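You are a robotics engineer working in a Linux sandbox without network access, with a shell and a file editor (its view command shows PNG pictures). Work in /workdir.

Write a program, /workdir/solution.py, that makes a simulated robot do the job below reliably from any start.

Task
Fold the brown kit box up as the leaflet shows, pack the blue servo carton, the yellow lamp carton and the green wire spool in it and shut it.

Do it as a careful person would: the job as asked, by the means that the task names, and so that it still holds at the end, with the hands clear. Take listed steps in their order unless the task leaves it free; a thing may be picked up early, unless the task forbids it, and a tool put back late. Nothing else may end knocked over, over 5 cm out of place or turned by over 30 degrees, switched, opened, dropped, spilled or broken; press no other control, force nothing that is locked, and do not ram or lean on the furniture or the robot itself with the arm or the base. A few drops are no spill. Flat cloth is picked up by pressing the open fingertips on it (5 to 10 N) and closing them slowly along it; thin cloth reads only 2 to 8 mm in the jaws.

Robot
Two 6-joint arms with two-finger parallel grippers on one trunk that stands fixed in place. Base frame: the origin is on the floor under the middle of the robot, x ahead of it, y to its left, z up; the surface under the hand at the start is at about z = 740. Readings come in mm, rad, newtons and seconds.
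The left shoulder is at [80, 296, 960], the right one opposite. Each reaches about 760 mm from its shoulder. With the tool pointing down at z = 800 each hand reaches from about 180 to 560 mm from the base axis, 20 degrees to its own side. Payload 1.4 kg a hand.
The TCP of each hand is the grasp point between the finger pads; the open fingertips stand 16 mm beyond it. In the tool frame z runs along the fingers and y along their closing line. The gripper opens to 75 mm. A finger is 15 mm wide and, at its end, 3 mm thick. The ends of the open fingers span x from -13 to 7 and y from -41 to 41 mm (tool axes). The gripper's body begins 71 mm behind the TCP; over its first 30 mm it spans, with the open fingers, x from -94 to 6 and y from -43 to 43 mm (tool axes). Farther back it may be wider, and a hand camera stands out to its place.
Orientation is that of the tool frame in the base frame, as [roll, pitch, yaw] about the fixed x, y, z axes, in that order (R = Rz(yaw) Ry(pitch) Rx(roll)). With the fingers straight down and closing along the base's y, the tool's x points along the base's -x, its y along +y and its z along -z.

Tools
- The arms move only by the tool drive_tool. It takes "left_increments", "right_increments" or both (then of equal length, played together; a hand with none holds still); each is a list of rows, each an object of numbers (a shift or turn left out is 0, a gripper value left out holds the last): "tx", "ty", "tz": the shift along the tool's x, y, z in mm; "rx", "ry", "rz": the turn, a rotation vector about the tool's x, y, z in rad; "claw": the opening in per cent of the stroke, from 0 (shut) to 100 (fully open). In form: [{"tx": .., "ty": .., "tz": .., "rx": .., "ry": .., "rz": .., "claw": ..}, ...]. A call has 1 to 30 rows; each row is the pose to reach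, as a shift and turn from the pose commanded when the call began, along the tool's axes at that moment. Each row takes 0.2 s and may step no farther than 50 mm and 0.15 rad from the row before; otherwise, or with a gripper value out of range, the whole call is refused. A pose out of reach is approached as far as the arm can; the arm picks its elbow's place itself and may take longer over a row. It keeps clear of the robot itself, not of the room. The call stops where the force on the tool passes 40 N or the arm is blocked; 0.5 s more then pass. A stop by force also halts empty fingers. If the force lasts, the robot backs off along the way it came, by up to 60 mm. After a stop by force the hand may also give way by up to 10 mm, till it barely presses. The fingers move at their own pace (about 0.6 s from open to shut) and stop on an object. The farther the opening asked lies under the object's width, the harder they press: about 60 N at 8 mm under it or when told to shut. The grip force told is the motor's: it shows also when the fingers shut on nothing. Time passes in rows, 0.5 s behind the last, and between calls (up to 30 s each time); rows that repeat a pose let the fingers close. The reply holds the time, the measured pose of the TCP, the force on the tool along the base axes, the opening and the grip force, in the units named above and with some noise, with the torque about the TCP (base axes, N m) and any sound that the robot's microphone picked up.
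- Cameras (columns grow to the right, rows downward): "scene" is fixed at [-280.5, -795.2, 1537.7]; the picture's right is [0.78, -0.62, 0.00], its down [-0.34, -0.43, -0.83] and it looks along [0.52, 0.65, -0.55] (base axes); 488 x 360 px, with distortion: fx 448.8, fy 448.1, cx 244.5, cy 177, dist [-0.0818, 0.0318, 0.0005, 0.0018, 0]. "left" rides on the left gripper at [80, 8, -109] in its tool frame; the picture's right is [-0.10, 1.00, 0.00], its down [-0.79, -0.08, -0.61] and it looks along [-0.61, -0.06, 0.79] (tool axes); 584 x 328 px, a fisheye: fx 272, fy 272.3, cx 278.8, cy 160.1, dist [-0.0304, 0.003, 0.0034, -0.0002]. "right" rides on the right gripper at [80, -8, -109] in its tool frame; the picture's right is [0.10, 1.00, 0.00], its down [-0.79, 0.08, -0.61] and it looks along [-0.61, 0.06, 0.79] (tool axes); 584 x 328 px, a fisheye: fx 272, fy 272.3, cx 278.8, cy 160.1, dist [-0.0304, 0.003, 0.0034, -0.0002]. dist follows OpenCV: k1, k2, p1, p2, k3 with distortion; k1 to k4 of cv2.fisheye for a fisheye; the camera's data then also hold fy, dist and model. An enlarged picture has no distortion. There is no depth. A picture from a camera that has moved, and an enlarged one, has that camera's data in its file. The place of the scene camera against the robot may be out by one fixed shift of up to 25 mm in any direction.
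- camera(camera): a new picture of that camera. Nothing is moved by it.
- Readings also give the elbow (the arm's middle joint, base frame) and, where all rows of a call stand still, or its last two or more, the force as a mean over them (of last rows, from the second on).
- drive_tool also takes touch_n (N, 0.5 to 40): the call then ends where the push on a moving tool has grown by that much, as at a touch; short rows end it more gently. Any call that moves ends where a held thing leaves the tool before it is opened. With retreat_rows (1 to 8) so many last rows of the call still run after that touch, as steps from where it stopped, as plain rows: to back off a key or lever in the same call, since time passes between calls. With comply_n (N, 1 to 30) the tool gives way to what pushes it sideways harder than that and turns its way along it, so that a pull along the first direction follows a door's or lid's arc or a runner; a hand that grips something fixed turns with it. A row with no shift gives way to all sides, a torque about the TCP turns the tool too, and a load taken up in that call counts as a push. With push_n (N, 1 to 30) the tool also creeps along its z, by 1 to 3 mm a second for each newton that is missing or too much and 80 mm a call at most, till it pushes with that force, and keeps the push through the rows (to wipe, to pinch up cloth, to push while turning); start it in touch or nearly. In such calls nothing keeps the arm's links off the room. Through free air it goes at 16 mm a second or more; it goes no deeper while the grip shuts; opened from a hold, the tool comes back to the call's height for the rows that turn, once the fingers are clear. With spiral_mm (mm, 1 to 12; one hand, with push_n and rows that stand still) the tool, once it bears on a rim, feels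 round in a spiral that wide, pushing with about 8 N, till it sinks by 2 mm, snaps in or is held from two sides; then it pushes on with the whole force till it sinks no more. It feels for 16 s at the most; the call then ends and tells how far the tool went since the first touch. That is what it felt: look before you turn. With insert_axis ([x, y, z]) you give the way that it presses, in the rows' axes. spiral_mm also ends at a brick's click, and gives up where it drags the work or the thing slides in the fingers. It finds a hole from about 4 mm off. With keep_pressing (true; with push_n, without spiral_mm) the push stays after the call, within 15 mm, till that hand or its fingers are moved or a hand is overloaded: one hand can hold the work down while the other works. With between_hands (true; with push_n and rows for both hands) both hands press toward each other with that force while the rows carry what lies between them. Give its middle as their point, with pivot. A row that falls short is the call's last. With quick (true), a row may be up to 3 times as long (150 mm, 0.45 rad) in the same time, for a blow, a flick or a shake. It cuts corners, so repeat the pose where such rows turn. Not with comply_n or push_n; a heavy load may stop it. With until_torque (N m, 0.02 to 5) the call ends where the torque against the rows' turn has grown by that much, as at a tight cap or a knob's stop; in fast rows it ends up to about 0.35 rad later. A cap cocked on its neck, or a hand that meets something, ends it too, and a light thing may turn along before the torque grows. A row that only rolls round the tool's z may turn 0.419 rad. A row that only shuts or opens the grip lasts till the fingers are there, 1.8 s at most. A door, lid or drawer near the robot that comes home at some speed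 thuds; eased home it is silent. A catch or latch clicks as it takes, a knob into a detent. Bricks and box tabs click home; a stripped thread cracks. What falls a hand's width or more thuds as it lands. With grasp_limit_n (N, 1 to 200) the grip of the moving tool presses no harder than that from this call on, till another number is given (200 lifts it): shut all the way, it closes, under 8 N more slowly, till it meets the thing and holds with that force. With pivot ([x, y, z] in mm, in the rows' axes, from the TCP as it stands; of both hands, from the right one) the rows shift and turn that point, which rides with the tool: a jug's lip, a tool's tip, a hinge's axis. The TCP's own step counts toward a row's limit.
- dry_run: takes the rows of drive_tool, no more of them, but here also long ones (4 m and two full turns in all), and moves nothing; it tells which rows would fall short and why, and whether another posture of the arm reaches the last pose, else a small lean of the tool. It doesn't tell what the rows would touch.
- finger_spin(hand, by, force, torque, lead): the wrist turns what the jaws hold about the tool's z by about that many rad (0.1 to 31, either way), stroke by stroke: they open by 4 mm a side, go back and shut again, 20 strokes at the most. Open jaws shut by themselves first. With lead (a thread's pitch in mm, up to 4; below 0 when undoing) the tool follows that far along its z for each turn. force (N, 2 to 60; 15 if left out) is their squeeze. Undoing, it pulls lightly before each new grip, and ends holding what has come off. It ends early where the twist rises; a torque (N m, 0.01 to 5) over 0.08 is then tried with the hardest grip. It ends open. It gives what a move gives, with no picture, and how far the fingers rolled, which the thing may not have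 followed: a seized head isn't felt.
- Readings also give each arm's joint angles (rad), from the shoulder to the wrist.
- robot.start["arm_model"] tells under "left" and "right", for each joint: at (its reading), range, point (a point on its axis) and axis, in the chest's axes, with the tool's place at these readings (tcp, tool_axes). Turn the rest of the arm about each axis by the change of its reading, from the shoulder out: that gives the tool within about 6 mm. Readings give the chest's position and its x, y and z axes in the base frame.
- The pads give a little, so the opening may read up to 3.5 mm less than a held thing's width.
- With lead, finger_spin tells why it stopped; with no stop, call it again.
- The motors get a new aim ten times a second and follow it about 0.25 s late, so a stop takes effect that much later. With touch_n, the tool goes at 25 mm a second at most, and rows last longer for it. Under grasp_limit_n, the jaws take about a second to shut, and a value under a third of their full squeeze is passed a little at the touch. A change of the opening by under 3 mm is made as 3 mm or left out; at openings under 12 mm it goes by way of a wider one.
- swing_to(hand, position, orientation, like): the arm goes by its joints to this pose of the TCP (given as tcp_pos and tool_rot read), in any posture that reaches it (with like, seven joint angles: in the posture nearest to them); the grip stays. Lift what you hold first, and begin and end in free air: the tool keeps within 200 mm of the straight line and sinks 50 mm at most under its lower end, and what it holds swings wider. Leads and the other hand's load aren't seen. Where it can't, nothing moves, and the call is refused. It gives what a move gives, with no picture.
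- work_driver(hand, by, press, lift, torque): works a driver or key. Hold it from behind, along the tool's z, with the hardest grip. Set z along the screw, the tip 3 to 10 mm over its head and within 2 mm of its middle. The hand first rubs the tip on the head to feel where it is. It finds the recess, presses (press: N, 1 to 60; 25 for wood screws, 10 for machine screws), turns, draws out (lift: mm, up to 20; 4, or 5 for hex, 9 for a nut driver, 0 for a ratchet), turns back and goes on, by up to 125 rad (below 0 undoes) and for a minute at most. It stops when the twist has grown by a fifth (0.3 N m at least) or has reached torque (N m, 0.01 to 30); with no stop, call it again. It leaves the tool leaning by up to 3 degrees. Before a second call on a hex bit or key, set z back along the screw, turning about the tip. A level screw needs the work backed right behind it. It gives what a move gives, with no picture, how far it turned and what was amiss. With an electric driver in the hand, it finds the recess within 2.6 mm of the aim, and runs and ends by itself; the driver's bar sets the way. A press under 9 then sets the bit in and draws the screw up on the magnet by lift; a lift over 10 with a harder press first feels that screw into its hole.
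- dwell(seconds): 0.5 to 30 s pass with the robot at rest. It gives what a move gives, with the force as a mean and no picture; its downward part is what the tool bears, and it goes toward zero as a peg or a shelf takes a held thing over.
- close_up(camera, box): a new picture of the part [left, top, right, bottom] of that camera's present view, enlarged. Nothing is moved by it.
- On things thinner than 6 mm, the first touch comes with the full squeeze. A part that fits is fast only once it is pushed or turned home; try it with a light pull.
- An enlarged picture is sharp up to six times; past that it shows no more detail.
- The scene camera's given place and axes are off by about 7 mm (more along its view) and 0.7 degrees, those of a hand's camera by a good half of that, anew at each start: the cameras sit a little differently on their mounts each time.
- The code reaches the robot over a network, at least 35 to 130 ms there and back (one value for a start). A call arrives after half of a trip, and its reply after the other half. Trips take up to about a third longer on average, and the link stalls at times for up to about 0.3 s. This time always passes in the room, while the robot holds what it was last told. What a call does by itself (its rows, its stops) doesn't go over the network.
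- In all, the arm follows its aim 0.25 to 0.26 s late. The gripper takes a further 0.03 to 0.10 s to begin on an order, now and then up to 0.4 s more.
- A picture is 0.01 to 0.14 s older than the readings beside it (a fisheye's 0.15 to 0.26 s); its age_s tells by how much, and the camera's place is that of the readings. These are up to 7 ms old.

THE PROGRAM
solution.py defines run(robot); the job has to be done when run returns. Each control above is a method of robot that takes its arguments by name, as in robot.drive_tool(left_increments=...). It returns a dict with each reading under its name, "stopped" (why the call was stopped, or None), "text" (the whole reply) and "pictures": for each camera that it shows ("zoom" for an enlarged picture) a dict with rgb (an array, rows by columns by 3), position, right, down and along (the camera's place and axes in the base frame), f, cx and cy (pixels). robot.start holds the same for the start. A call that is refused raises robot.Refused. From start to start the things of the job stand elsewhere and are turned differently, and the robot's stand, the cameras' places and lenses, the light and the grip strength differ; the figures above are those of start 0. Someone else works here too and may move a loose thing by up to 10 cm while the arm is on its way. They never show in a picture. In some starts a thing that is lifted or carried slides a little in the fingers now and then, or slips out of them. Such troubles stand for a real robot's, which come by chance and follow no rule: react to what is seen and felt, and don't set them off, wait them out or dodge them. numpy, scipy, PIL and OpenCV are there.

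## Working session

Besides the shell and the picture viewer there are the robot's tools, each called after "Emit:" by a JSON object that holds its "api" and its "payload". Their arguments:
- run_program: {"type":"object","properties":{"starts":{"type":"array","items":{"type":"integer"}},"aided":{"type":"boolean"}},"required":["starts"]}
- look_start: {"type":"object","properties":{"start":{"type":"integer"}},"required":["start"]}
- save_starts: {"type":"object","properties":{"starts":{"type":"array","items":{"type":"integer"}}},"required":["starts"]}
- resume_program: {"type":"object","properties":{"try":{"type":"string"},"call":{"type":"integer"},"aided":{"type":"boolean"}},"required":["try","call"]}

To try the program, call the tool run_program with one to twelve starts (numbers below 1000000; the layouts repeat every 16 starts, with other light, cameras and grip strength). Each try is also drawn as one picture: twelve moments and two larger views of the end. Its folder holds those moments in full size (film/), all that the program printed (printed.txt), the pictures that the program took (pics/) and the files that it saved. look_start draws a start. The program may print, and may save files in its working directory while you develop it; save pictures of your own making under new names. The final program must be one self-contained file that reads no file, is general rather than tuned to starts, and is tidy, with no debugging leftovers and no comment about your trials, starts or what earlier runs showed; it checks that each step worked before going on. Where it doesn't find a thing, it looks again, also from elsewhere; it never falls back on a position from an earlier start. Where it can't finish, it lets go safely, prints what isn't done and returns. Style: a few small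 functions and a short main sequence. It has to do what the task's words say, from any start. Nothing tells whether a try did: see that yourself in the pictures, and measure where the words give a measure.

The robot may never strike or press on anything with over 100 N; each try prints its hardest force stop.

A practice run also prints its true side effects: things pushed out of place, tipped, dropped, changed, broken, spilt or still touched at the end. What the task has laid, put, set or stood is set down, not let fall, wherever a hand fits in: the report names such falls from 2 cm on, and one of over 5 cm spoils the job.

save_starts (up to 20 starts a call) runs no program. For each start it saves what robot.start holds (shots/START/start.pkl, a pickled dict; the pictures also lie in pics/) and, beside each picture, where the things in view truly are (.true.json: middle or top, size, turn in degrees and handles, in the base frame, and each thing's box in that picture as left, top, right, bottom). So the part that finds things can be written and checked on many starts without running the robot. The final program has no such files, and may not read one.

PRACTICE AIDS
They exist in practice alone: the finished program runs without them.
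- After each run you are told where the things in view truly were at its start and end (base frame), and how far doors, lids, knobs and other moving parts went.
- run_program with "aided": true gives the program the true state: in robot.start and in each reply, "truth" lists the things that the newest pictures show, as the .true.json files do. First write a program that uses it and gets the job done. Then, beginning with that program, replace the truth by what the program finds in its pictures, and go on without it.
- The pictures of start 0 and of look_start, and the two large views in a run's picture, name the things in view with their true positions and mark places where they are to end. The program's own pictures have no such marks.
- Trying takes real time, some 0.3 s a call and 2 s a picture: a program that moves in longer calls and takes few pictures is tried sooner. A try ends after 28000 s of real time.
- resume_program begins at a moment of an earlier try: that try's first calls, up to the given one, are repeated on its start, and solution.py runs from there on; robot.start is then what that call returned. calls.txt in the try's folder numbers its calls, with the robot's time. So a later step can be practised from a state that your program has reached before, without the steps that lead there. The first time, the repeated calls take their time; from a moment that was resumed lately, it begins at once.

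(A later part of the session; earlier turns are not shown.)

Emit:
{"api": "resume_program", "payload": {"try": "046_start2", "call": 445, "aided": true}}

```text
start 2: the program crashed; ended at 857 s after 37 calls; force stops 0; side effects: kit box is still touched; kit box front is still touched; kit box inner is still touched; picture: runs/048_start2/film.png
truly, at the start (base frame, mm): brown kit box middle [414.0, -106.0, 741.0], turned -162.0 degrees; blue servo carton middle [397.0, 198.0, 751.0], turned -97.0 degrees; brown kit box inside top [414.0, -108.0, 743.0], turned -162.0 degrees; yellow lamp carton middle [583.0, 174.0, 750.0], turned 151.0 degrees; green wire spool middle [484.0, 276.0, 751.0], turned 77.0 degrees; brown kit box right front ear middle [271.0, -38.0, 741.0], turned to -0.0 degrees (shut 90.0, open 0.0); brown kit box right side middle [303.0, -141.0, 741.0], turned to 0.0 degrees (shut 90.0, open 0.0); brown kit box front wall middle [382.0, -5.0, 741.0], turned to -0.0 degrees (shut 90.0, open 0.0); brown kit box wall top middle [374.0, 21.0, 741.0], turned to -0.0 degrees (shut 90.0, open 0.0); brown kit box inner wall middle [366.0, 47.0, 741.0], turned to 0.0 degrees (shut 90.0, open 0.0); brown kit box right back ear middle [335.0, -241.0, 741.0], turned to 0.0 degrees (shut 90.0, open 0.0); brown kit box back wall middle [446.0, -207.0, 741.0], turned to -0.0 degrees (shut 90.0, open 0.0); brown kit box left front ear middle [492.0, 31.0, 741.0], turned to -0.0 degrees (shut 90.0, open 0.0); brown kit box left side middle [524.0, -71.0, 741.0], turned to 0.0 degrees (shut 90.0, open 0.0); brown kit box right lid wing middle [376.0, -338.0, 741.0], turned to 0.0 degrees (shut 90.0, open 0.0); brown kit box left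 back ear middle [556.0, -172.0, 741.0], turned to 0.0 degrees (shut 90.0, open 0.0)
truly, at the end (base frame, mm): brown kit box middle [421.0, -67.0, 741.0], turned 177.0 degrees; blue servo carton middle [397.0, 198.0, 751.0], turned -97.0 degrees; brown kit box inside top [421.0, -69.0, 743.0], turned 177.0 degrees; yellow lamp carton middle [583.0, 174.0, 750.0], turned 151.0 degrees; green wire spool middle [484.0, 276.0, 751.0], turned 77.0 degrees; brown kit box inner wall middle [425.0, 8.0, 768.0], turned to 109.0 degrees (shut 90.0, open 0.0); brown kit box front wall middle [425.0, 15.0, 766.0], turned to 89.9 degrees (shut 90.0, open 0.0); brown kit box wall top middle [425.0, 11.0, 791.0], turned to 69.5 degrees (shut 90.0, open 0.0); brown kit box right front ear middle [362.0, 14.0, 766.0], turned to 89.9 degrees (shut 90.0, open 0.0); brown kit box back wall middle [415.0, -173.0, 741.0], turned to 0.1 degrees (shut 90.0, open 0.0); brown kit box left front ear middle [488.0, 8.0, 766.0], turned to 89.9 degrees (shut 90.0, open 0.0); brown kit box right back ear middle [351.0, -145.0, 766.0], turned to 83.2 degrees (shut 90.0, open 0.0); brown kit box left back ear middle [482.0, -151.0, 766.0], turned to 84.3 degrees (shut 90.0, open 0.0); brown kit box right side middle [329.0, -62.0, 766.0], turned to 88.3 degrees (shut 90.0, open 0.0); brown kit box left side middle [513.0, -72.0, 766.0], turned to 88.3 degrees (shut 90.0, open 0.0); brown kit box lid middle [410.0, -273.0, 742.0], turned to -0.1 degrees (shut 90.0, open 0.0)
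truly, parts that move: brown kit box right front ear turns from 90 (shut) to 0 (open) degrees: -0 at the start, -0 to 92.4 on the way, 89.9 at the end; brown kit box right side turns from 90 (shut) to 0 (open) degrees: 0 at the start, 0 to 90.6 on the way, 88.3 at the end; brown kit box front wall turns from 90 (shut) to 0 (open) degrees: -0 at the start, -0 to 90.6 on the way, 89.9 at the end; brown kit box wall top turns from 90 (shut) to 0 (open) degrees: -0 at the start, -0 to 96.7 on the way, 69.5 at the end; brown kit box inner wall turns from 90 (shut) to 0 (open) degrees: 0 at the start, 0 to 109 on the way, 109 at the end; brown kit box right back ear turns from 90 (shut) to 0 (open) degrees: 0 at the start, 0 to 83.2 on the way, 83.2 at the end; brown kit box back wall turns from 90 (shut) to 0 (open) degrees: -0 at the start, -0 to 0.1 on the way, 0.1 at the end; brown kit box left front ear turns from 90 (shut) to 0 (open) degrees: -0 at the start, -0 to 93.9 on the way, 89.9 at the end
8 10.3  9.7] [-0.4  1.6  0.1] w41  fw86 wt94 iw16 rs90 rfe92 ls91 lfe92
   [-0. -1. -8.] [-0.5 -0.3  1.4] lag[-7.6 10.3 10. ] [0.7 0.9 0.1] w41  fw86 wt94 iw16 rs90 rfe92 ls91 lfe92
   [-0. -1. -9.] [-1.   0.6  1.4] lag[-2.7  1.6  6.2] [ 0.7 -0.4  0.2] w41  fw87 wt94 iw24 rs91 rfe91 ls91 lfe92
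   [-0. -1. -9.] [-0.5  0.2  2.6] lag[-1.9  1.4  5.8] [0.4 0.6 0. ] w41  fw87 wt94 iw24 rs91 rfe91 ls91 lfe91
   [-0. -1. -9.] [-0.1 -0.2  3.8] lag[-3.5  1.2  1.5] [0.3 0.1 0.2] w36  fw87 wt92 iw38 rs91 rfe91 ls91 lfe91
   [ 0.  0. -9.] [-0.3 -0.1  3.7] lag[-3.8  0.3  3.3] [0.4 0.3 0. ] w31  fw88 wt92 iw52 rs91 ls91 lfe90
   [ 0.  0. -9.] [-0.4 -0.2  4. ] lag[-3.2  1.1  4.2] [ 0.4  0.9 -0.1] w23  fw89 wt97 iw62 rs90 ls90 lfe90
   [ 0.  0. -6.] [-0.4 -0.3  4.7] lag[-2.5  0.5 -0.2] [ 0.4  0.3 -0.1] w18  fw90 wt80 iw86 rs89 ls89 lfe90
MARK wrapped 846.5
   squeezed 14 6 10.8 [ -4.2 -74.2  18.1] [90.2, 79.6, 85.5] w17  fw89 wt80 iw87 rs88 ls88 lfe90
   squeezed 20 6 16.1 [ -4.3 -74.7  17.9] [88.8, 80.2, 86.7] w16  fw89 wt78 iw91 rs88 ls88 lfe90
   squeezed 20 22 16.4 [ -4.6 -72.6  19.2] [88.9, 77.7, 90.6] w16  fw89 wt77 iw92 rs88 ls88 lfe90
   squeezed 30 22 26.6 [ -4.8 -76.2  18.5] [88.8, 77.1, 91.9] w9  fw90 wt70 iw109 rs88 ls88 lfe90
MARK end 856.8
Traceback (most recent call last):
  File "solution.py", line 848, in run
    try: main(Spy(robot))
         ~~~~^^^^^^^^^^^^
  File "solution.py", line 867, in main
    roll_front(rig); mark(rig,'rolled')
    ~~~~~~~~~~^^^^^
  File "solution.py", line 778, in roll_front
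    seat_tabs(hand, path)
    ~~~~~~~~~^^^^^^^^^^^^
  File "solution.py", line 787, in seat_tabs
    hand.drive(hand.plan(path[-1], 30) * 2 + hand.plan(frame(90 * Z) @ path[-1]))
    ~~~~~~~~~~^^^^^^^^^^^^^^^^^^^^^^^^^^^^^^^^^^^^^^^^^^^^^^^^^^^^^^^^^^^^^^^^^^^
  File "solution.py", line 435, in drive
    self.rig.reply = self.rig.robot.drive_tool(**call, grasp_limit_n=grip)
                     ~~~~~~~~~~~~~~~~~~~~~~~~~^^^^^^^^^^^^^^^^^^^^^^^^^^^^
  File "solution.py", line 859, in g
    r=f(**k)
Refused: row 7 steps farther than a row can; nothing moved
```

```bash
cd /workdir; ls; ls dev; wc -l dev/p*.py dev/x_common.py
```

```text
__pycache__
an1.py
dev
geo0.py
mont.py
pics
rect0.py
runs
shots
solution.py
start0
v
an10.py
an11.py
an12.py
an13.py
an14.py
an15.py
an2.py
an3.py
an4.py
an5.py
an6.py
an7.py
an8.py
an9.py
build.sh
cal0.pkl
call.sh
fake.py
last.sh
layouts.py
lib.py
lib2.py
mk.sh
old_p4_hand.py
old_p6_block.py
old_p6_pad.py
old_p6_pry.py
old_x_common.py
outline.pkl
p1_geom.py
p2_cam.py
p3_box.py
p3_tmp.py
p4_hand.py
p6_fold.py
t1.py
t10.py
t11.py
t12.py
t2.py
t3.py
t4.py
t5.py
t6.py
t7.py
t8.py
t9.py
tr.py
vis0.py
x1.py
x10.py
x11.py
x12.py
x13.py
x14.py
x15.py
x16.py
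x17.py
x2.py
x3.py
x4.py
x5.py
x6.py
x7.py
x8.py
x9.py
x_common.py
  165 dev/p1_geom.py
  107 dev/p2_cam.py
   66 dev/p3_box.py
   30 dev/p3_tmp.py
  203 dev/p4_hand.py
  261 dev/p6_fold.py
   62 dev/x_common.py
  894 total
```

```bash
cd /workdir/dev; cat p1_geom.py p3_box.py
```

```text
import cv2
import numpy as np
from numpy.linalg import inv, norm
from scipy.ndimage import map_coordinates
from scipy.spatial.transform import Rotation

TABLE_Z = 740.0
ROBOT_BLOCKS = (((-200, -445, 805), (162, 445, 885)), ((10, 250, 885), (115, 350, 1000)), ((10, -350, 885), (115, -250, 1000)))
X, Y, Z = np.eye(3)


# ---------------------------------------------------------------- rigid frames

def frame(position=(0, 0, 0), rotation=np.eye(3)):
    """One pose, or an array of poses."""
    T = np.zeros(np.broadcast_shapes(np.shape(position)[:-1], np.shape(rotation)[:-2]) + (4, 4))
    T[..., :3, :3], T[..., :3, 3], T[..., 3, 3] = rotation, position, 1
    return T


def rot(axis, degrees):
    angle = np.radians(degrees)[..., None, None]
    K = np.cross(np.eye(3), unit(axis)[..., None, :])
    return np.eye(3) + np.sin(angle) * K + (1 - np.cos(angle)) * K @ K


def unit(v):
    return np.asarray(v, float) / (norm(v, axis=-1, keepdims=True) + 1e-12)


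def exp6(v):
    return frame(v[:3], Rotation.from_rotvec(v[3:6]).as_matrix())


def log6(T):
    return np.r_[T[:3, 3], Rotation.from_matrix(T[:3, :3]).as_rotvec()]


def apply(T, points):
    return np.asarray(points, float) @ T[:3, :3].T + T[:3, 3]


def apply_each(poses, point):
    return poses[..., :3, :3] @ point + poses[..., :3, 3]


def grid(*values):
    """All combinations, as one array for each list of values."""
    return [a.ravel() for a in np.meshgrid(*values, indexing="ij")]


def block_distance(points, low, high):
    outside = points - np.clip(points, low, high)
    return np.sqrt(np.einsum("...k,...k", outside, outside))


def turn_about(point, axis, degrees):
    R = rot(axis, degrees)
    return frame(point - R @ point, R)


# ---------------------------------------------------------------- kinematics

class Chain:
    """Forward and inverse kinematics of one arm, from the robot's own arm model."""

    JOINTS = [0, 1, 3, 4, 5, 6]
    FINGER_BALLS, UPPER_BALLS = 8, 3
    MASSES = (0.0, 1.5, 1.0, 0.5, 0.4, 0.7)

    def __init__(self, start, side):
        model = start["arm_model"][side]
        chest = frame(start["chest position"], np.transpose(start["chest axes"]))
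        self.at = np.array(model["at"])[self.JOINTS]
        self.low, self.high = np.array(model["range"])[self.JOINTS].T
        self.points = apply(chest, model["point"])[self.JOINTS]
        self.axes = unit(model["axis"])[self.JOINTS] @ chest[:3, :3].T
        self.tool = chest @ frame(model["tcp"], Rotation.from_matrix(np.transpose(model["tool_axes"])).as_matrix())
        self.sign = np.sign(self.axes[0, 2])
        tool, p, _ = self.joints(np.array([0, 0, 0, 0, np.pi / 2, 0]))
        self.base = p[0, :2]
        self.shoulder = np.array([p[1, 0] - p[0, 0], p[1, 2]])
        self.upper, self.lower, self.link = norm(p[2] - p[1]), norm(p[3] - p[2]), p[4, 2] - p[3, 2]
        self.bend = np.arctan2(p[3, 0] - p[2, 0], p[3, 2] - p[2, 2])
        self.wrist = apply(inv(tool), p[3] + self.link * Z)

    def joints(self, q):
        """Tool pose, and a point on each joint's axis with the axis' direction, for joint angles (..., 6)."""
        turns = rot(self.axes, np.degrees(q - self.at))
        T = frame(self.points - (turns @ self.points[..., None])[..., 0], turns)
        for k in range(1, 6):
            T[..., k, :, :] = T[..., k - 1, :, :] @ T[..., k, :, :]
        points, axes = ((T[..., :3, :3] @ v[..., None])[..., 0] for v in (self.points, self.axes))
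        return T[..., 5, :, :] @ self.tool, points + T[..., :3, 3], axes

    def pose(self, q):
        return self.joints(q)[0]

    def sweep(self, start, end):
        """Tool poses from one set of joint angles to another, a row apart."""
        rate = [self.jacobian(start + k * (end - start)) @ (end - start) for k in (0, 0.5, 1)]
        count = int(max(max(norm(v[:3]) / 40, norm(v[3:]) / 0.118) for v in rate)) + 1
        return self.pose(np.linspace(start, end, count + 1)[1:])

    def jacobian(self, q):
        T, points, axes = self.joints(q)
        return np.c_[np.cross(axes, T[:3, 3] - points), axes].T

    def gravity(self, q):
        """Rough torque of the links' weight on each joint, in N m."""
        T, points, axes = self.joints(q)
        ends = np.vstack([points[1:], apply(T, (-44, 0, -60))])
        moments = np.cross((points + ends)[None] / 2 - points[:, None], -Z) * np.array(self.MASSES)[:, None]
        return 0.0098 * np.triu(np.einsum("jmk,jk->jm", moments, axes)).sum(1)

    def solve(self, T):
        """Joint angles for tool poses (..., 4, 4) and the room left to the nearest limit, in rad."""
        w = T[..., :3, :3] @ self.wrist + T[..., :3, 3]
        heading = np.arctan2(w[..., 1] - self.base[1], w[..., 0] - self.base[0])
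        c, s = np.cos(heading), np.sin(heading)
        x, z = (np.stack([c * T[..., 0, k] + s * T[..., 1, k], c * T[..., 1, k] - s * T[..., 0, k], T[..., 2, k]], -1)
                for k in (0, 2))
        pitch = np.arctan2(z[..., 0], z[..., 2]) % (2 * np.pi)
        x0 = np.stack([np.cos(pitch), 0 * pitch, -np.sin(pitch)], -1)
        roll = np.arctan2((x * np.cross(z, x0)).sum(-1), (x * x0).sum(-1))
        r = norm(w[..., :2] - self.base, axis=-1) - self.shoulder[0] - self.link * np.sin(pitch)
        h = w[..., 2] - self.shoulder[1] - self.link * np.cos(pitch)
        cosine = (r * r + h * h - self.upper ** 2 - self.lower ** 2) / (2 * self.upper * self.lower)
        knee = np.arccos(np.clip(cosine, -1, 1))
        lift = np.arctan2(r, h) - np.arctan2(self.lower * np.sin(knee), self.upper + self.lower * np.cos(knee))
        elbow = knee - self.bend
        q = np.stack([self.sign * heading, lift, elbow, pitch - lift - elbow,
                      np.pi / 2 - self.sign * np.arcsin(np.clip(z[..., 1], -1, 1)), self.sign * roll], -1)
        room = np.minimum(q - self.low, self.high - q).min(-1)
        return q, np.minimum(room, np.where(cosine < 1, (knee - 0.25) / 2, 0.875 - cosine))

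    def balls(self, T, opening):
        """Balls (x, y, z, radius) that cover the hand, the wrist and the forearm at tool poses (..., 4, 4)."""
        half = opening / 2
        finger = np.array([(-1, half + 1.5, 11, 6), (-6, half + 3, -3, 11), (-8, half + 6, -25, 15), (-28, half + 7, -33, 13)])
        body = [*[(x, y, -57, 17) for x in (-9, -33, -57, -80) for y in (-half - 14, half + 14)],
                *[(x, y, -78, 20) for x in (-12, -44, -79) for y in (-30, 30)], (-80, 0, -102, 18),
                *[(-44, 0, z, 32) for z in (-105, -140, -175)],
                *[(x, 0, -124, 13) for x in (5, 30, 55)], (90, -8 * self.sign, -122, 36)]
        hand = np.vstack([finger, finger * (1, -1, 1, 1), body])
        centres = hand[:, :3] @ np.swapaxes(T[..., :3, :3], -1, -2) + T[..., None, :3, 3]
        q = self.solve(T)[0]
        heading, lift, pitch = self.sign * q[..., :1], q[..., 1:2], q[..., 1:4].sum(-1, keepdims=True)
        out = np.cos(heading) * X + np.sin(heading) * Y
        link, across = np.sin(pitch) * out + np.cos(pitch) * Z, np.sin(pitch) * Z - np.cos(pitch) * out
        wrist = T[..., :3, :3] @ self.wrist + T[..., :3, 3]
        knuckle = wrist - self.link * link
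        shoulder = np.r_[self.base, self.shoulder[1]] + self.shoulder[0] * out
        elbow = shoulder + self.upper * (np.sin(lift) * out + np.cos(lift) * Z)
        arm = [wrist + 70 * across, knuckle + 25 * link + 55 * across, *np.linspace(knuckle, elbow, 6), *np.linspace(elbow, shoulder, 6)[1:4]]
        centres = np.concatenate([centres, np.stack(arm, -2)], -2)
        radii = np.r_[hand[:, 3], 42, 35, [47] * 9]
        return np.concatenate([centres, np.broadcast_to(radii[:, None], centres.shape[:-1] + (1,))], -1)


def gap(a, b):
    """Least distance between two sets of balls."""
    p, q = a[..., :3], np.swapaxes(b[..., :3], -1, -2)
    squares = (p * p).sum(-1, keepdims=True) + (q * q).sum(-2, keepdims=True) - 2 * p @ q
    return (np.sqrt(abs(squares)) - a[..., :, None, 3] - b[..., None, :, 3]).min((-1, -2))


# ---------------------------------------------------------------- the box

CARD = 3.0


def strip(*half):
    """A panel that is symmetric about the blank's long axis, from its right half."""
    return [*half, *[(-x, y) for x, y in half[::-1]]]


# Name: parent, a point on the crease, the way from the crease into the flat panel, outline. The box frame lies
# under the middle of the base, with x toward the right side and y toward the lid.
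PANELS = {
    "base": (None, (0, 0), (1, 0), strip((91.5, -81.5), (91.5, 81.5))),
    "front wall": ("base", (0, -81.5), (0, -1), strip((92.2, -129.5), (92.2, -81.5))),
    "wall top": ("front wall", (0, -129.5), (0, -1), strip((88.6, -136.4), (89, -129.5))),
    "inner wall": ("wall top", (0, -136.4), (0, -1),
                   strip((33, -182.1), (35, -185.2), (65, -185.2), (67, -182.1), (85.9, -182.1), (88.6, -136.4))),
    "back wall": ("base", (0, 81.5), (0, 1), strip((91.4, 81.5), (91.4, 130))),
    "lid": ("back wall", (0, 130), (0, 1), strip((87.4, 130), (87.4, 282.8))),
    "lid flap": ("lid", (0, 282.8), (0, 1), strip((82, 282.8), (70.4, 322.7))),
}
for word, s in (("right", 1), ("left", -1)):
    for name, parent, crease, way, outline in (
            ("side", "base", (91.5, 0), (1, 0), [(91.5, -78.4), (139.5, -78.4), (139.5, 78.4), (91.5, 78.4)]),
            ("front ear", word + " side", (116, -78.4), (0, -1),
             [(95.1, -137.8), (127.6, -137.8), (137.6, -117.7), (137.6, -78.4), (95.1, -78.4)]),
            ("back ear", word + " side", (116, 78.4), (0, 1),
             [(94.8, 78.4), (137.5, 78.4), (137.5, 114.1), (127.4, 134.2), (94.8, 134.2)]),
            ("lid wing", "lid", (87.4, 220), (1, 0), [(87.4, 136.1), (95.3, 138.5), (103.7, 144.2), (112.4, 154.4), (120.4, 167.4),
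                                                      (126.8, 180.8), (126.8, 260.8), (87.4, 276.2)])):
        PANELS[f"{word} {name}"] = (parent, (s * crease[0], crease[1]), (s * way[0], way[1]), [(s * x, y) for x, y in outline[::s]])


def crease_frame(name):
    """A panel's frame in the flat blank: x from its crease into it, y along the crease, z out of its inner face."""
    _, point, way, _ = PANELS[name]
    return frame((*point, CARD / 2), np.c_[(*way, 0), np.cross(Z, (*way, 0)), Z])


JOINTS = {name: (inv(crease_frame(parent)) if parent else np.eye(4)) @ crease_frame(name) for name, (parent, *_) in PANELS.items()}
OUTLINES = {name: apply(inv(crease_frame(name)), [(x, y, CARD / 2) for x, y in PANELS[name][3]]) for name in PANELS}
BOUNDS = {name: (points.min(0) - CARD / 2 * Z, points.max(0) + CARD / 2 * Z) for name, points in OUTLINES.items()}


class Box:
    """Where the box stands and how far each crease is folded, in degrees."""

    def __init__(self, pose, angles=None):
        self.pose, self.angles = pose, {**dict.fromkeys(PANELS, 0.0), **(angles or {})}

    def folded(self, angles):
        return Box(self.pose, {**self.angles, **angles})

    def frame(self, name, angle=None):
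        """A panel's frame in the base frame; with an angle, as if its own crease were folded that far."""
        parent = PANELS[name][0]
        return (self.frame(parent) if parent else self.pose) @ JOINTS[name] @ frame(rotation=rot(-Y, self.angles[name] if angle is None else angle))

    def distances(self, points):
        """From points (..., 3) to each panel."""
        T, (low, high) = inv([self.frame(name) for name in PANELS]), np.swapaxes(list(BOUNDS.values()), 0, 1)
        local = (points @ T[:, :3, :3].reshape(-1, 3).T).reshape(*points.shape[:-1], len(T), 3) + T[:, :3, 3]
        return block_distance(local, low, high)
```

```bash
cd /workdir/dev; cat p4_hand.py
```

```text
# ---------------------------------------------------------------- the hands

class Trouble(Exception):
    """A step did not work and the job cannot go on."""


class OutOfReach(Trouble):
    """No hand can do a move where the box stands."""


class Hand:
    """One arm. Poses are true poses in the base frame; the readings' errors are calibrated out."""

    STIFFNESS = np.array([80.0, 80.0, 80.0, 10.0, 10.0, 10.0])
    FLEX = np.array([0, 0.0005, 0.002, 0.008, 0.008, 0])
    FRICTION = np.array([0.003, 0.006, 0.004, 0.003, 0.003, 0.004])
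    MOST_YIELD = 0.29

    def __init__(self, rig, side):
        start = rig.robot.start
        self.rig, self.side, self.chain = rig, side, Chain(start, side)
        self.offsets, self.lead, self.load = np.zeros((3, 6))
        self.command = self.reading()
        self.goal, self.width, self.unsure = self.pose(), self.opening(), True
        self.mount = inv(self.reading()) @ camera_pose(start["pictures"][side])
        self.home = self.pointing((250, -400 * self.chain.sign, 1000), 0, 0)

    @property
    def other(self):
        return self.rig.hands[self.side == "left"]

    def pointing(self, position, tilt, roll):
        """The pose in which the fingers point down and, by the tilt, away from the arm's base."""
        away = np.asarray(position)[..., :2] - self.chain.base
        heading = np.degrees(np.arctan2(away[..., 1], away[..., 0]))
        return frame(position, rot(Z, heading) @ rot(Y, 180 - tilt) @ rot(Z, roll))

    def reading(self):
        rotation = Rotation.from_euler("xyz", self.rig.reply[self.side + "_tool_rot"])
        return frame(self.rig.reply[self.side + "_tcp_pos"], rotation.as_matrix())

    def opening(self):
        return self.rig.reply[self.side + "_gripper_width"]

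    def torque(self):
        """What the joints press with, from how far they trail their command."""
        lag = self.chain.solve(self.command)[0] - self.chain.solve(self.reading())[0]
        return self.STIFFNESS * (lag - np.clip(lag, -0.008, 0.008))

    def joint_error(self, q, torque=0):
        return self.offsets + self.FLEX * (self.chain.gravity(q) - torque)

    def pose(self, reading=None):
        reading, torque = (self.reading(), self.torque()) if reading is None else (reading, 0)
        q = self.chain.solve(reading)[0]
        return self.chain.pose(q + self.joint_error(q, torque)) @ inv(self.chain.pose(q)) @ reading

    def command_for(self, pose):
        q = self.chain.solve(pose)[0]
        aim = q - self.joint_error(q - self.offsets, self.load) + self.lead + self.load / self.STIFFNESS
        return self.chain.pose(aim) @ inv(self.chain.pose(q)) @ pose

    def plan(self, pose, width=None, force=(0, 0, 0), point=(0, 0, TIP_Z), step=20.0):
        """Commands and openings that lead to a pose in which the tool's point presses with a force.

        Each joint is led by what its friction holds it back, and by what it yields under the force."""
        width = self.width if width is None else width
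        q, end = self.chain.solve(self.goal)[0], self.chain.solve(pose)[0]
        J = self.chain.jacobian(end)
        load = J.T @ np.r_[force, np.cross(pose[:3, :3] @ point, force)] / 1000
        load /= max(1, norm(J[3:] @ (load / self.STIFFNESS)) / self.MOST_YIELD)
        d, give = log6(inv(self.goal) @ pose), J @ ((load - self.load) / self.STIFFNESS)
        count = int(max((norm(d[:3]) + norm(give[:3])) / step, (norm(d[3:]) + norm(give[3:])) / min(0.125, step * 0.008),
                        abs(width - self.width) / 40)) + 1
        start, rows = (self.goal, self.load, self.width), []
        for k in np.arange(1, count + 1) / count:
            self.goal = start[0] @ exp6(d * k)
            self.load, self.width = start[1] + k * (load - start[1]), start[2] + k * (width - start[2])
            last, q = q, self.chain.solve(self.goal)[0]
            self.lead = np.clip(self.lead + 2 * (q - last), -self.FRICTION, self.FRICTION)
            rows.append((self.command_for(self.goal), self.width))
        return rows

    def increments(self, rows):
        steps = [[*log6(inv(self.command) @ command), np.clip(width / 0.75, 0, 100)] for command, width in rows]
        self.command = rows[-1][0]
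        return {self.side + "_increments": [dict(zip(("tx", "ty", "tz", "rx", "ry", "rz", "claw"), map(float, s))) for s in steps]}

    def drive(self, rows, grip=200, others=()):
        """Play the rows, along with those of the other hand; False where the robot stopped them."""
        count = max(len(rows), len(others))
        jobs = [(hand, own + own[-1:] * (count - len(own))) for hand, own in ((self, rows), (self.other, others)) if own]
        for k in range(0, count, 30):
            call = {key: value for hand, own in jobs for key, value in hand.increments(own[k:k + 30]).items()}
            self.rig.reply = self.rig.robot.drive_tool(**call, grasp_limit_n=grip)
            cut = [hand for hand, _ in jobs if self.rig.reply["stopped"] or f"{hand.side} hand out of reach" in self.rig.reply["text"]]
            for hand in cut:
                hand.command, hand.load, hand.unsure = hand.reading(), np.zeros(6), True
                hand.goal = hand.pose()
            if cut:
                return False
        return True

    def shortfall(self, point):
        """The force that would take the tool's point the rest of the way to its goal."""
        J = self.chain.jacobian(self.chain.solve(self.goal)[0])
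        J = J[:3] + np.cross(J[3:].T, self.goal[:3, :3] @ point).T
        return np.linalg.solve(J / self.STIFFNESS @ J.T / 1000, apply(self.goal, point) - apply(self.pose(), point))

    def move(self, *poses, grip=200, **how):
        return self.drive([row for pose in poses for row in self.plan(pose, **how)], grip)

    def swing(self, pose):
        """Go through free air by the joints; this also makes the commanded pose known."""
        self.goal, self.unsure, (self.lead, self.load) = pose, False, np.zeros((2, 6))
        self.command = self.command_for(pose)
        self.rig.reply = self.rig.robot.swing_to(hand=self.side, position=self.command[:3, 3].tolist(),
                                                 orientation=Rotation.from_matrix(self.command[:3, :3]).as_euler("xyz").tolist())

    def clearance(self, poses, width, box, touched=()):
        """Least distance to the robot's shelf, the table and the box; the fingers may touch the named things."""
        balls = self.chain.balls(poses, width)[..., :-Chain.UPPER_BALLS, :]
        points = balls[..., :3]
        near = np.concatenate([box.distances(points), points[..., 2:] - TABLE_Z,
                               np.stack([block_distance(points, *block) for block in ROBOT_BLOCKS], -1)], -1)
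        near[..., :Chain.FINGER_BALLS, [[*PANELS, "table"].index(name) for name in touched]] = np.inf
        return (near.min(-1) - balls[..., 3]).min(-1)

    def shortlist(self, paths, widths, boxes, touched, cost):
        """The paths (n, k, 4, 4) that this arm can follow, best first, and their ease: 1 is easy, 0 is at a limit."""
        q, room = self.chain.solve(paths)
        ease = np.minimum(np.minimum(room / 0.3, (2.55 - q[..., 2]) / 0.4).min(-1), 1)
        ease[abs(np.diff(q, axis=1)).max((1, 2)) > 2] = 0
        order = np.argsort(cost - ease + self.rig.random.uniform(0, 0.1, len(ease)))
        order, found = order[ease[order] > 0], np.zeros(0, int)
        while len(order) and len(found) < 150:
            some, order = order[:200], order[200:]
            for k, (box, width) in enumerate(zip(boxes, np.broadcast_to(widths, len(boxes)))):
                ease[some] = np.minimum(ease[some], self.clearance(paths[some, k], width, box, touched) / 6)
                some = some[ease[some] > 0]
            found = np.r_[found, some]
        found = found[np.argsort((cost - ease)[found])]
        return found, ease[found]

    def route(self, pose, width):
        """Poses along a way by the joints that keeps clear of everything; two bends in it are tried here and there."""
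        start, end = self.chain.solve(self.goal)[0], self.chain.solve(pose)[0]
        avoid, random = self.other.chain.balls(self.other.goal, self.other.width), self.rig.random
        bends, best = np.linspace(start, end, 5)[[1, 3]], (np.inf, None)
        for trial in range(300):
            tried = bends + (trial > 0) * random.normal(0, random.choice((0.05, 0.15, 0.35)), (2, 6)) * random.permutation((trial % 2, 1))[:, None]
            stops = [start, *np.clip(tried, self.chain.low + 0.08, self.chain.high - 0.08), end]
            T = np.concatenate([[self.goal], *map(self.chain.sweep, stops, stops[1:])])
            free = np.minimum(self.clearance(T, width, self.rig.box), gap(self.chain.balls(T, width), avoid) - 20)
            steps = np.arange(len(T))
            lack = np.minimum(25, np.minimum(free[0] + 2 * steps, free[-1] + 2 * steps[::-1]) - 4) - free
            if lack.clip(0).sum() + len(T) / 2 < best[0]:
                bends, best = tried, (lack.clip(0).sum() + len(T) / 2, lack.max(), [*T[1:-1], pose])
            if best[1] <= 0:
                break
        if best[1] > 15:
            raise Trouble(f"no free way for the {self.side} hand")
        return best[2]

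    def travel(self, pose, width=None):
        for step in (44, 20, 10):
            width = self.width if width is None else width
            if self.move(*self.route(pose, width), width=width, step=step):
                return self.swing(pose) if self.unsure else None
        raise Trouble(f"the {self.side} arm is blocked")

    def approach(self, pose, width):
        """Go to where a piece of work begins, with the other hand out of the way, and look at the box."""
        self.other.park()
        self.travel(pose, width)
        observe(self)

    def park(self):
        if norm(log6(inv(self.goal) @ self.home)) > 1:
            self.travel(self.home)

    def picture(self):
        self.rig.reply = self.rig.robot.dwell(seconds=0.5)
        return self.rig.robot.camera(camera=self.side)["pictures"][self.side]


class Rig:
    """The robot, its last readings and what is known of the box."""

    def __init__(self, robot):
        self.robot, self.reply, self.box = robot, robot.start, None
        self.random = np.random.default_rng(0)
        self.hands = [Hand(self, "left"), Hand(self, "right")]

    def choose(self, paths, width, boxes, touched, cost):
        """The hand and the number of the path that suit best."""
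        options = [(ease - cost[n], hand, n) for hand in self.hands
                   for n, ease in zip(*hand.shortlist(paths, width, boxes, touched, cost))]
        if not options:
            raise OutOfReach("the work is out of reach")
        return max(options, key=lambda option: option[0])[1:]
```

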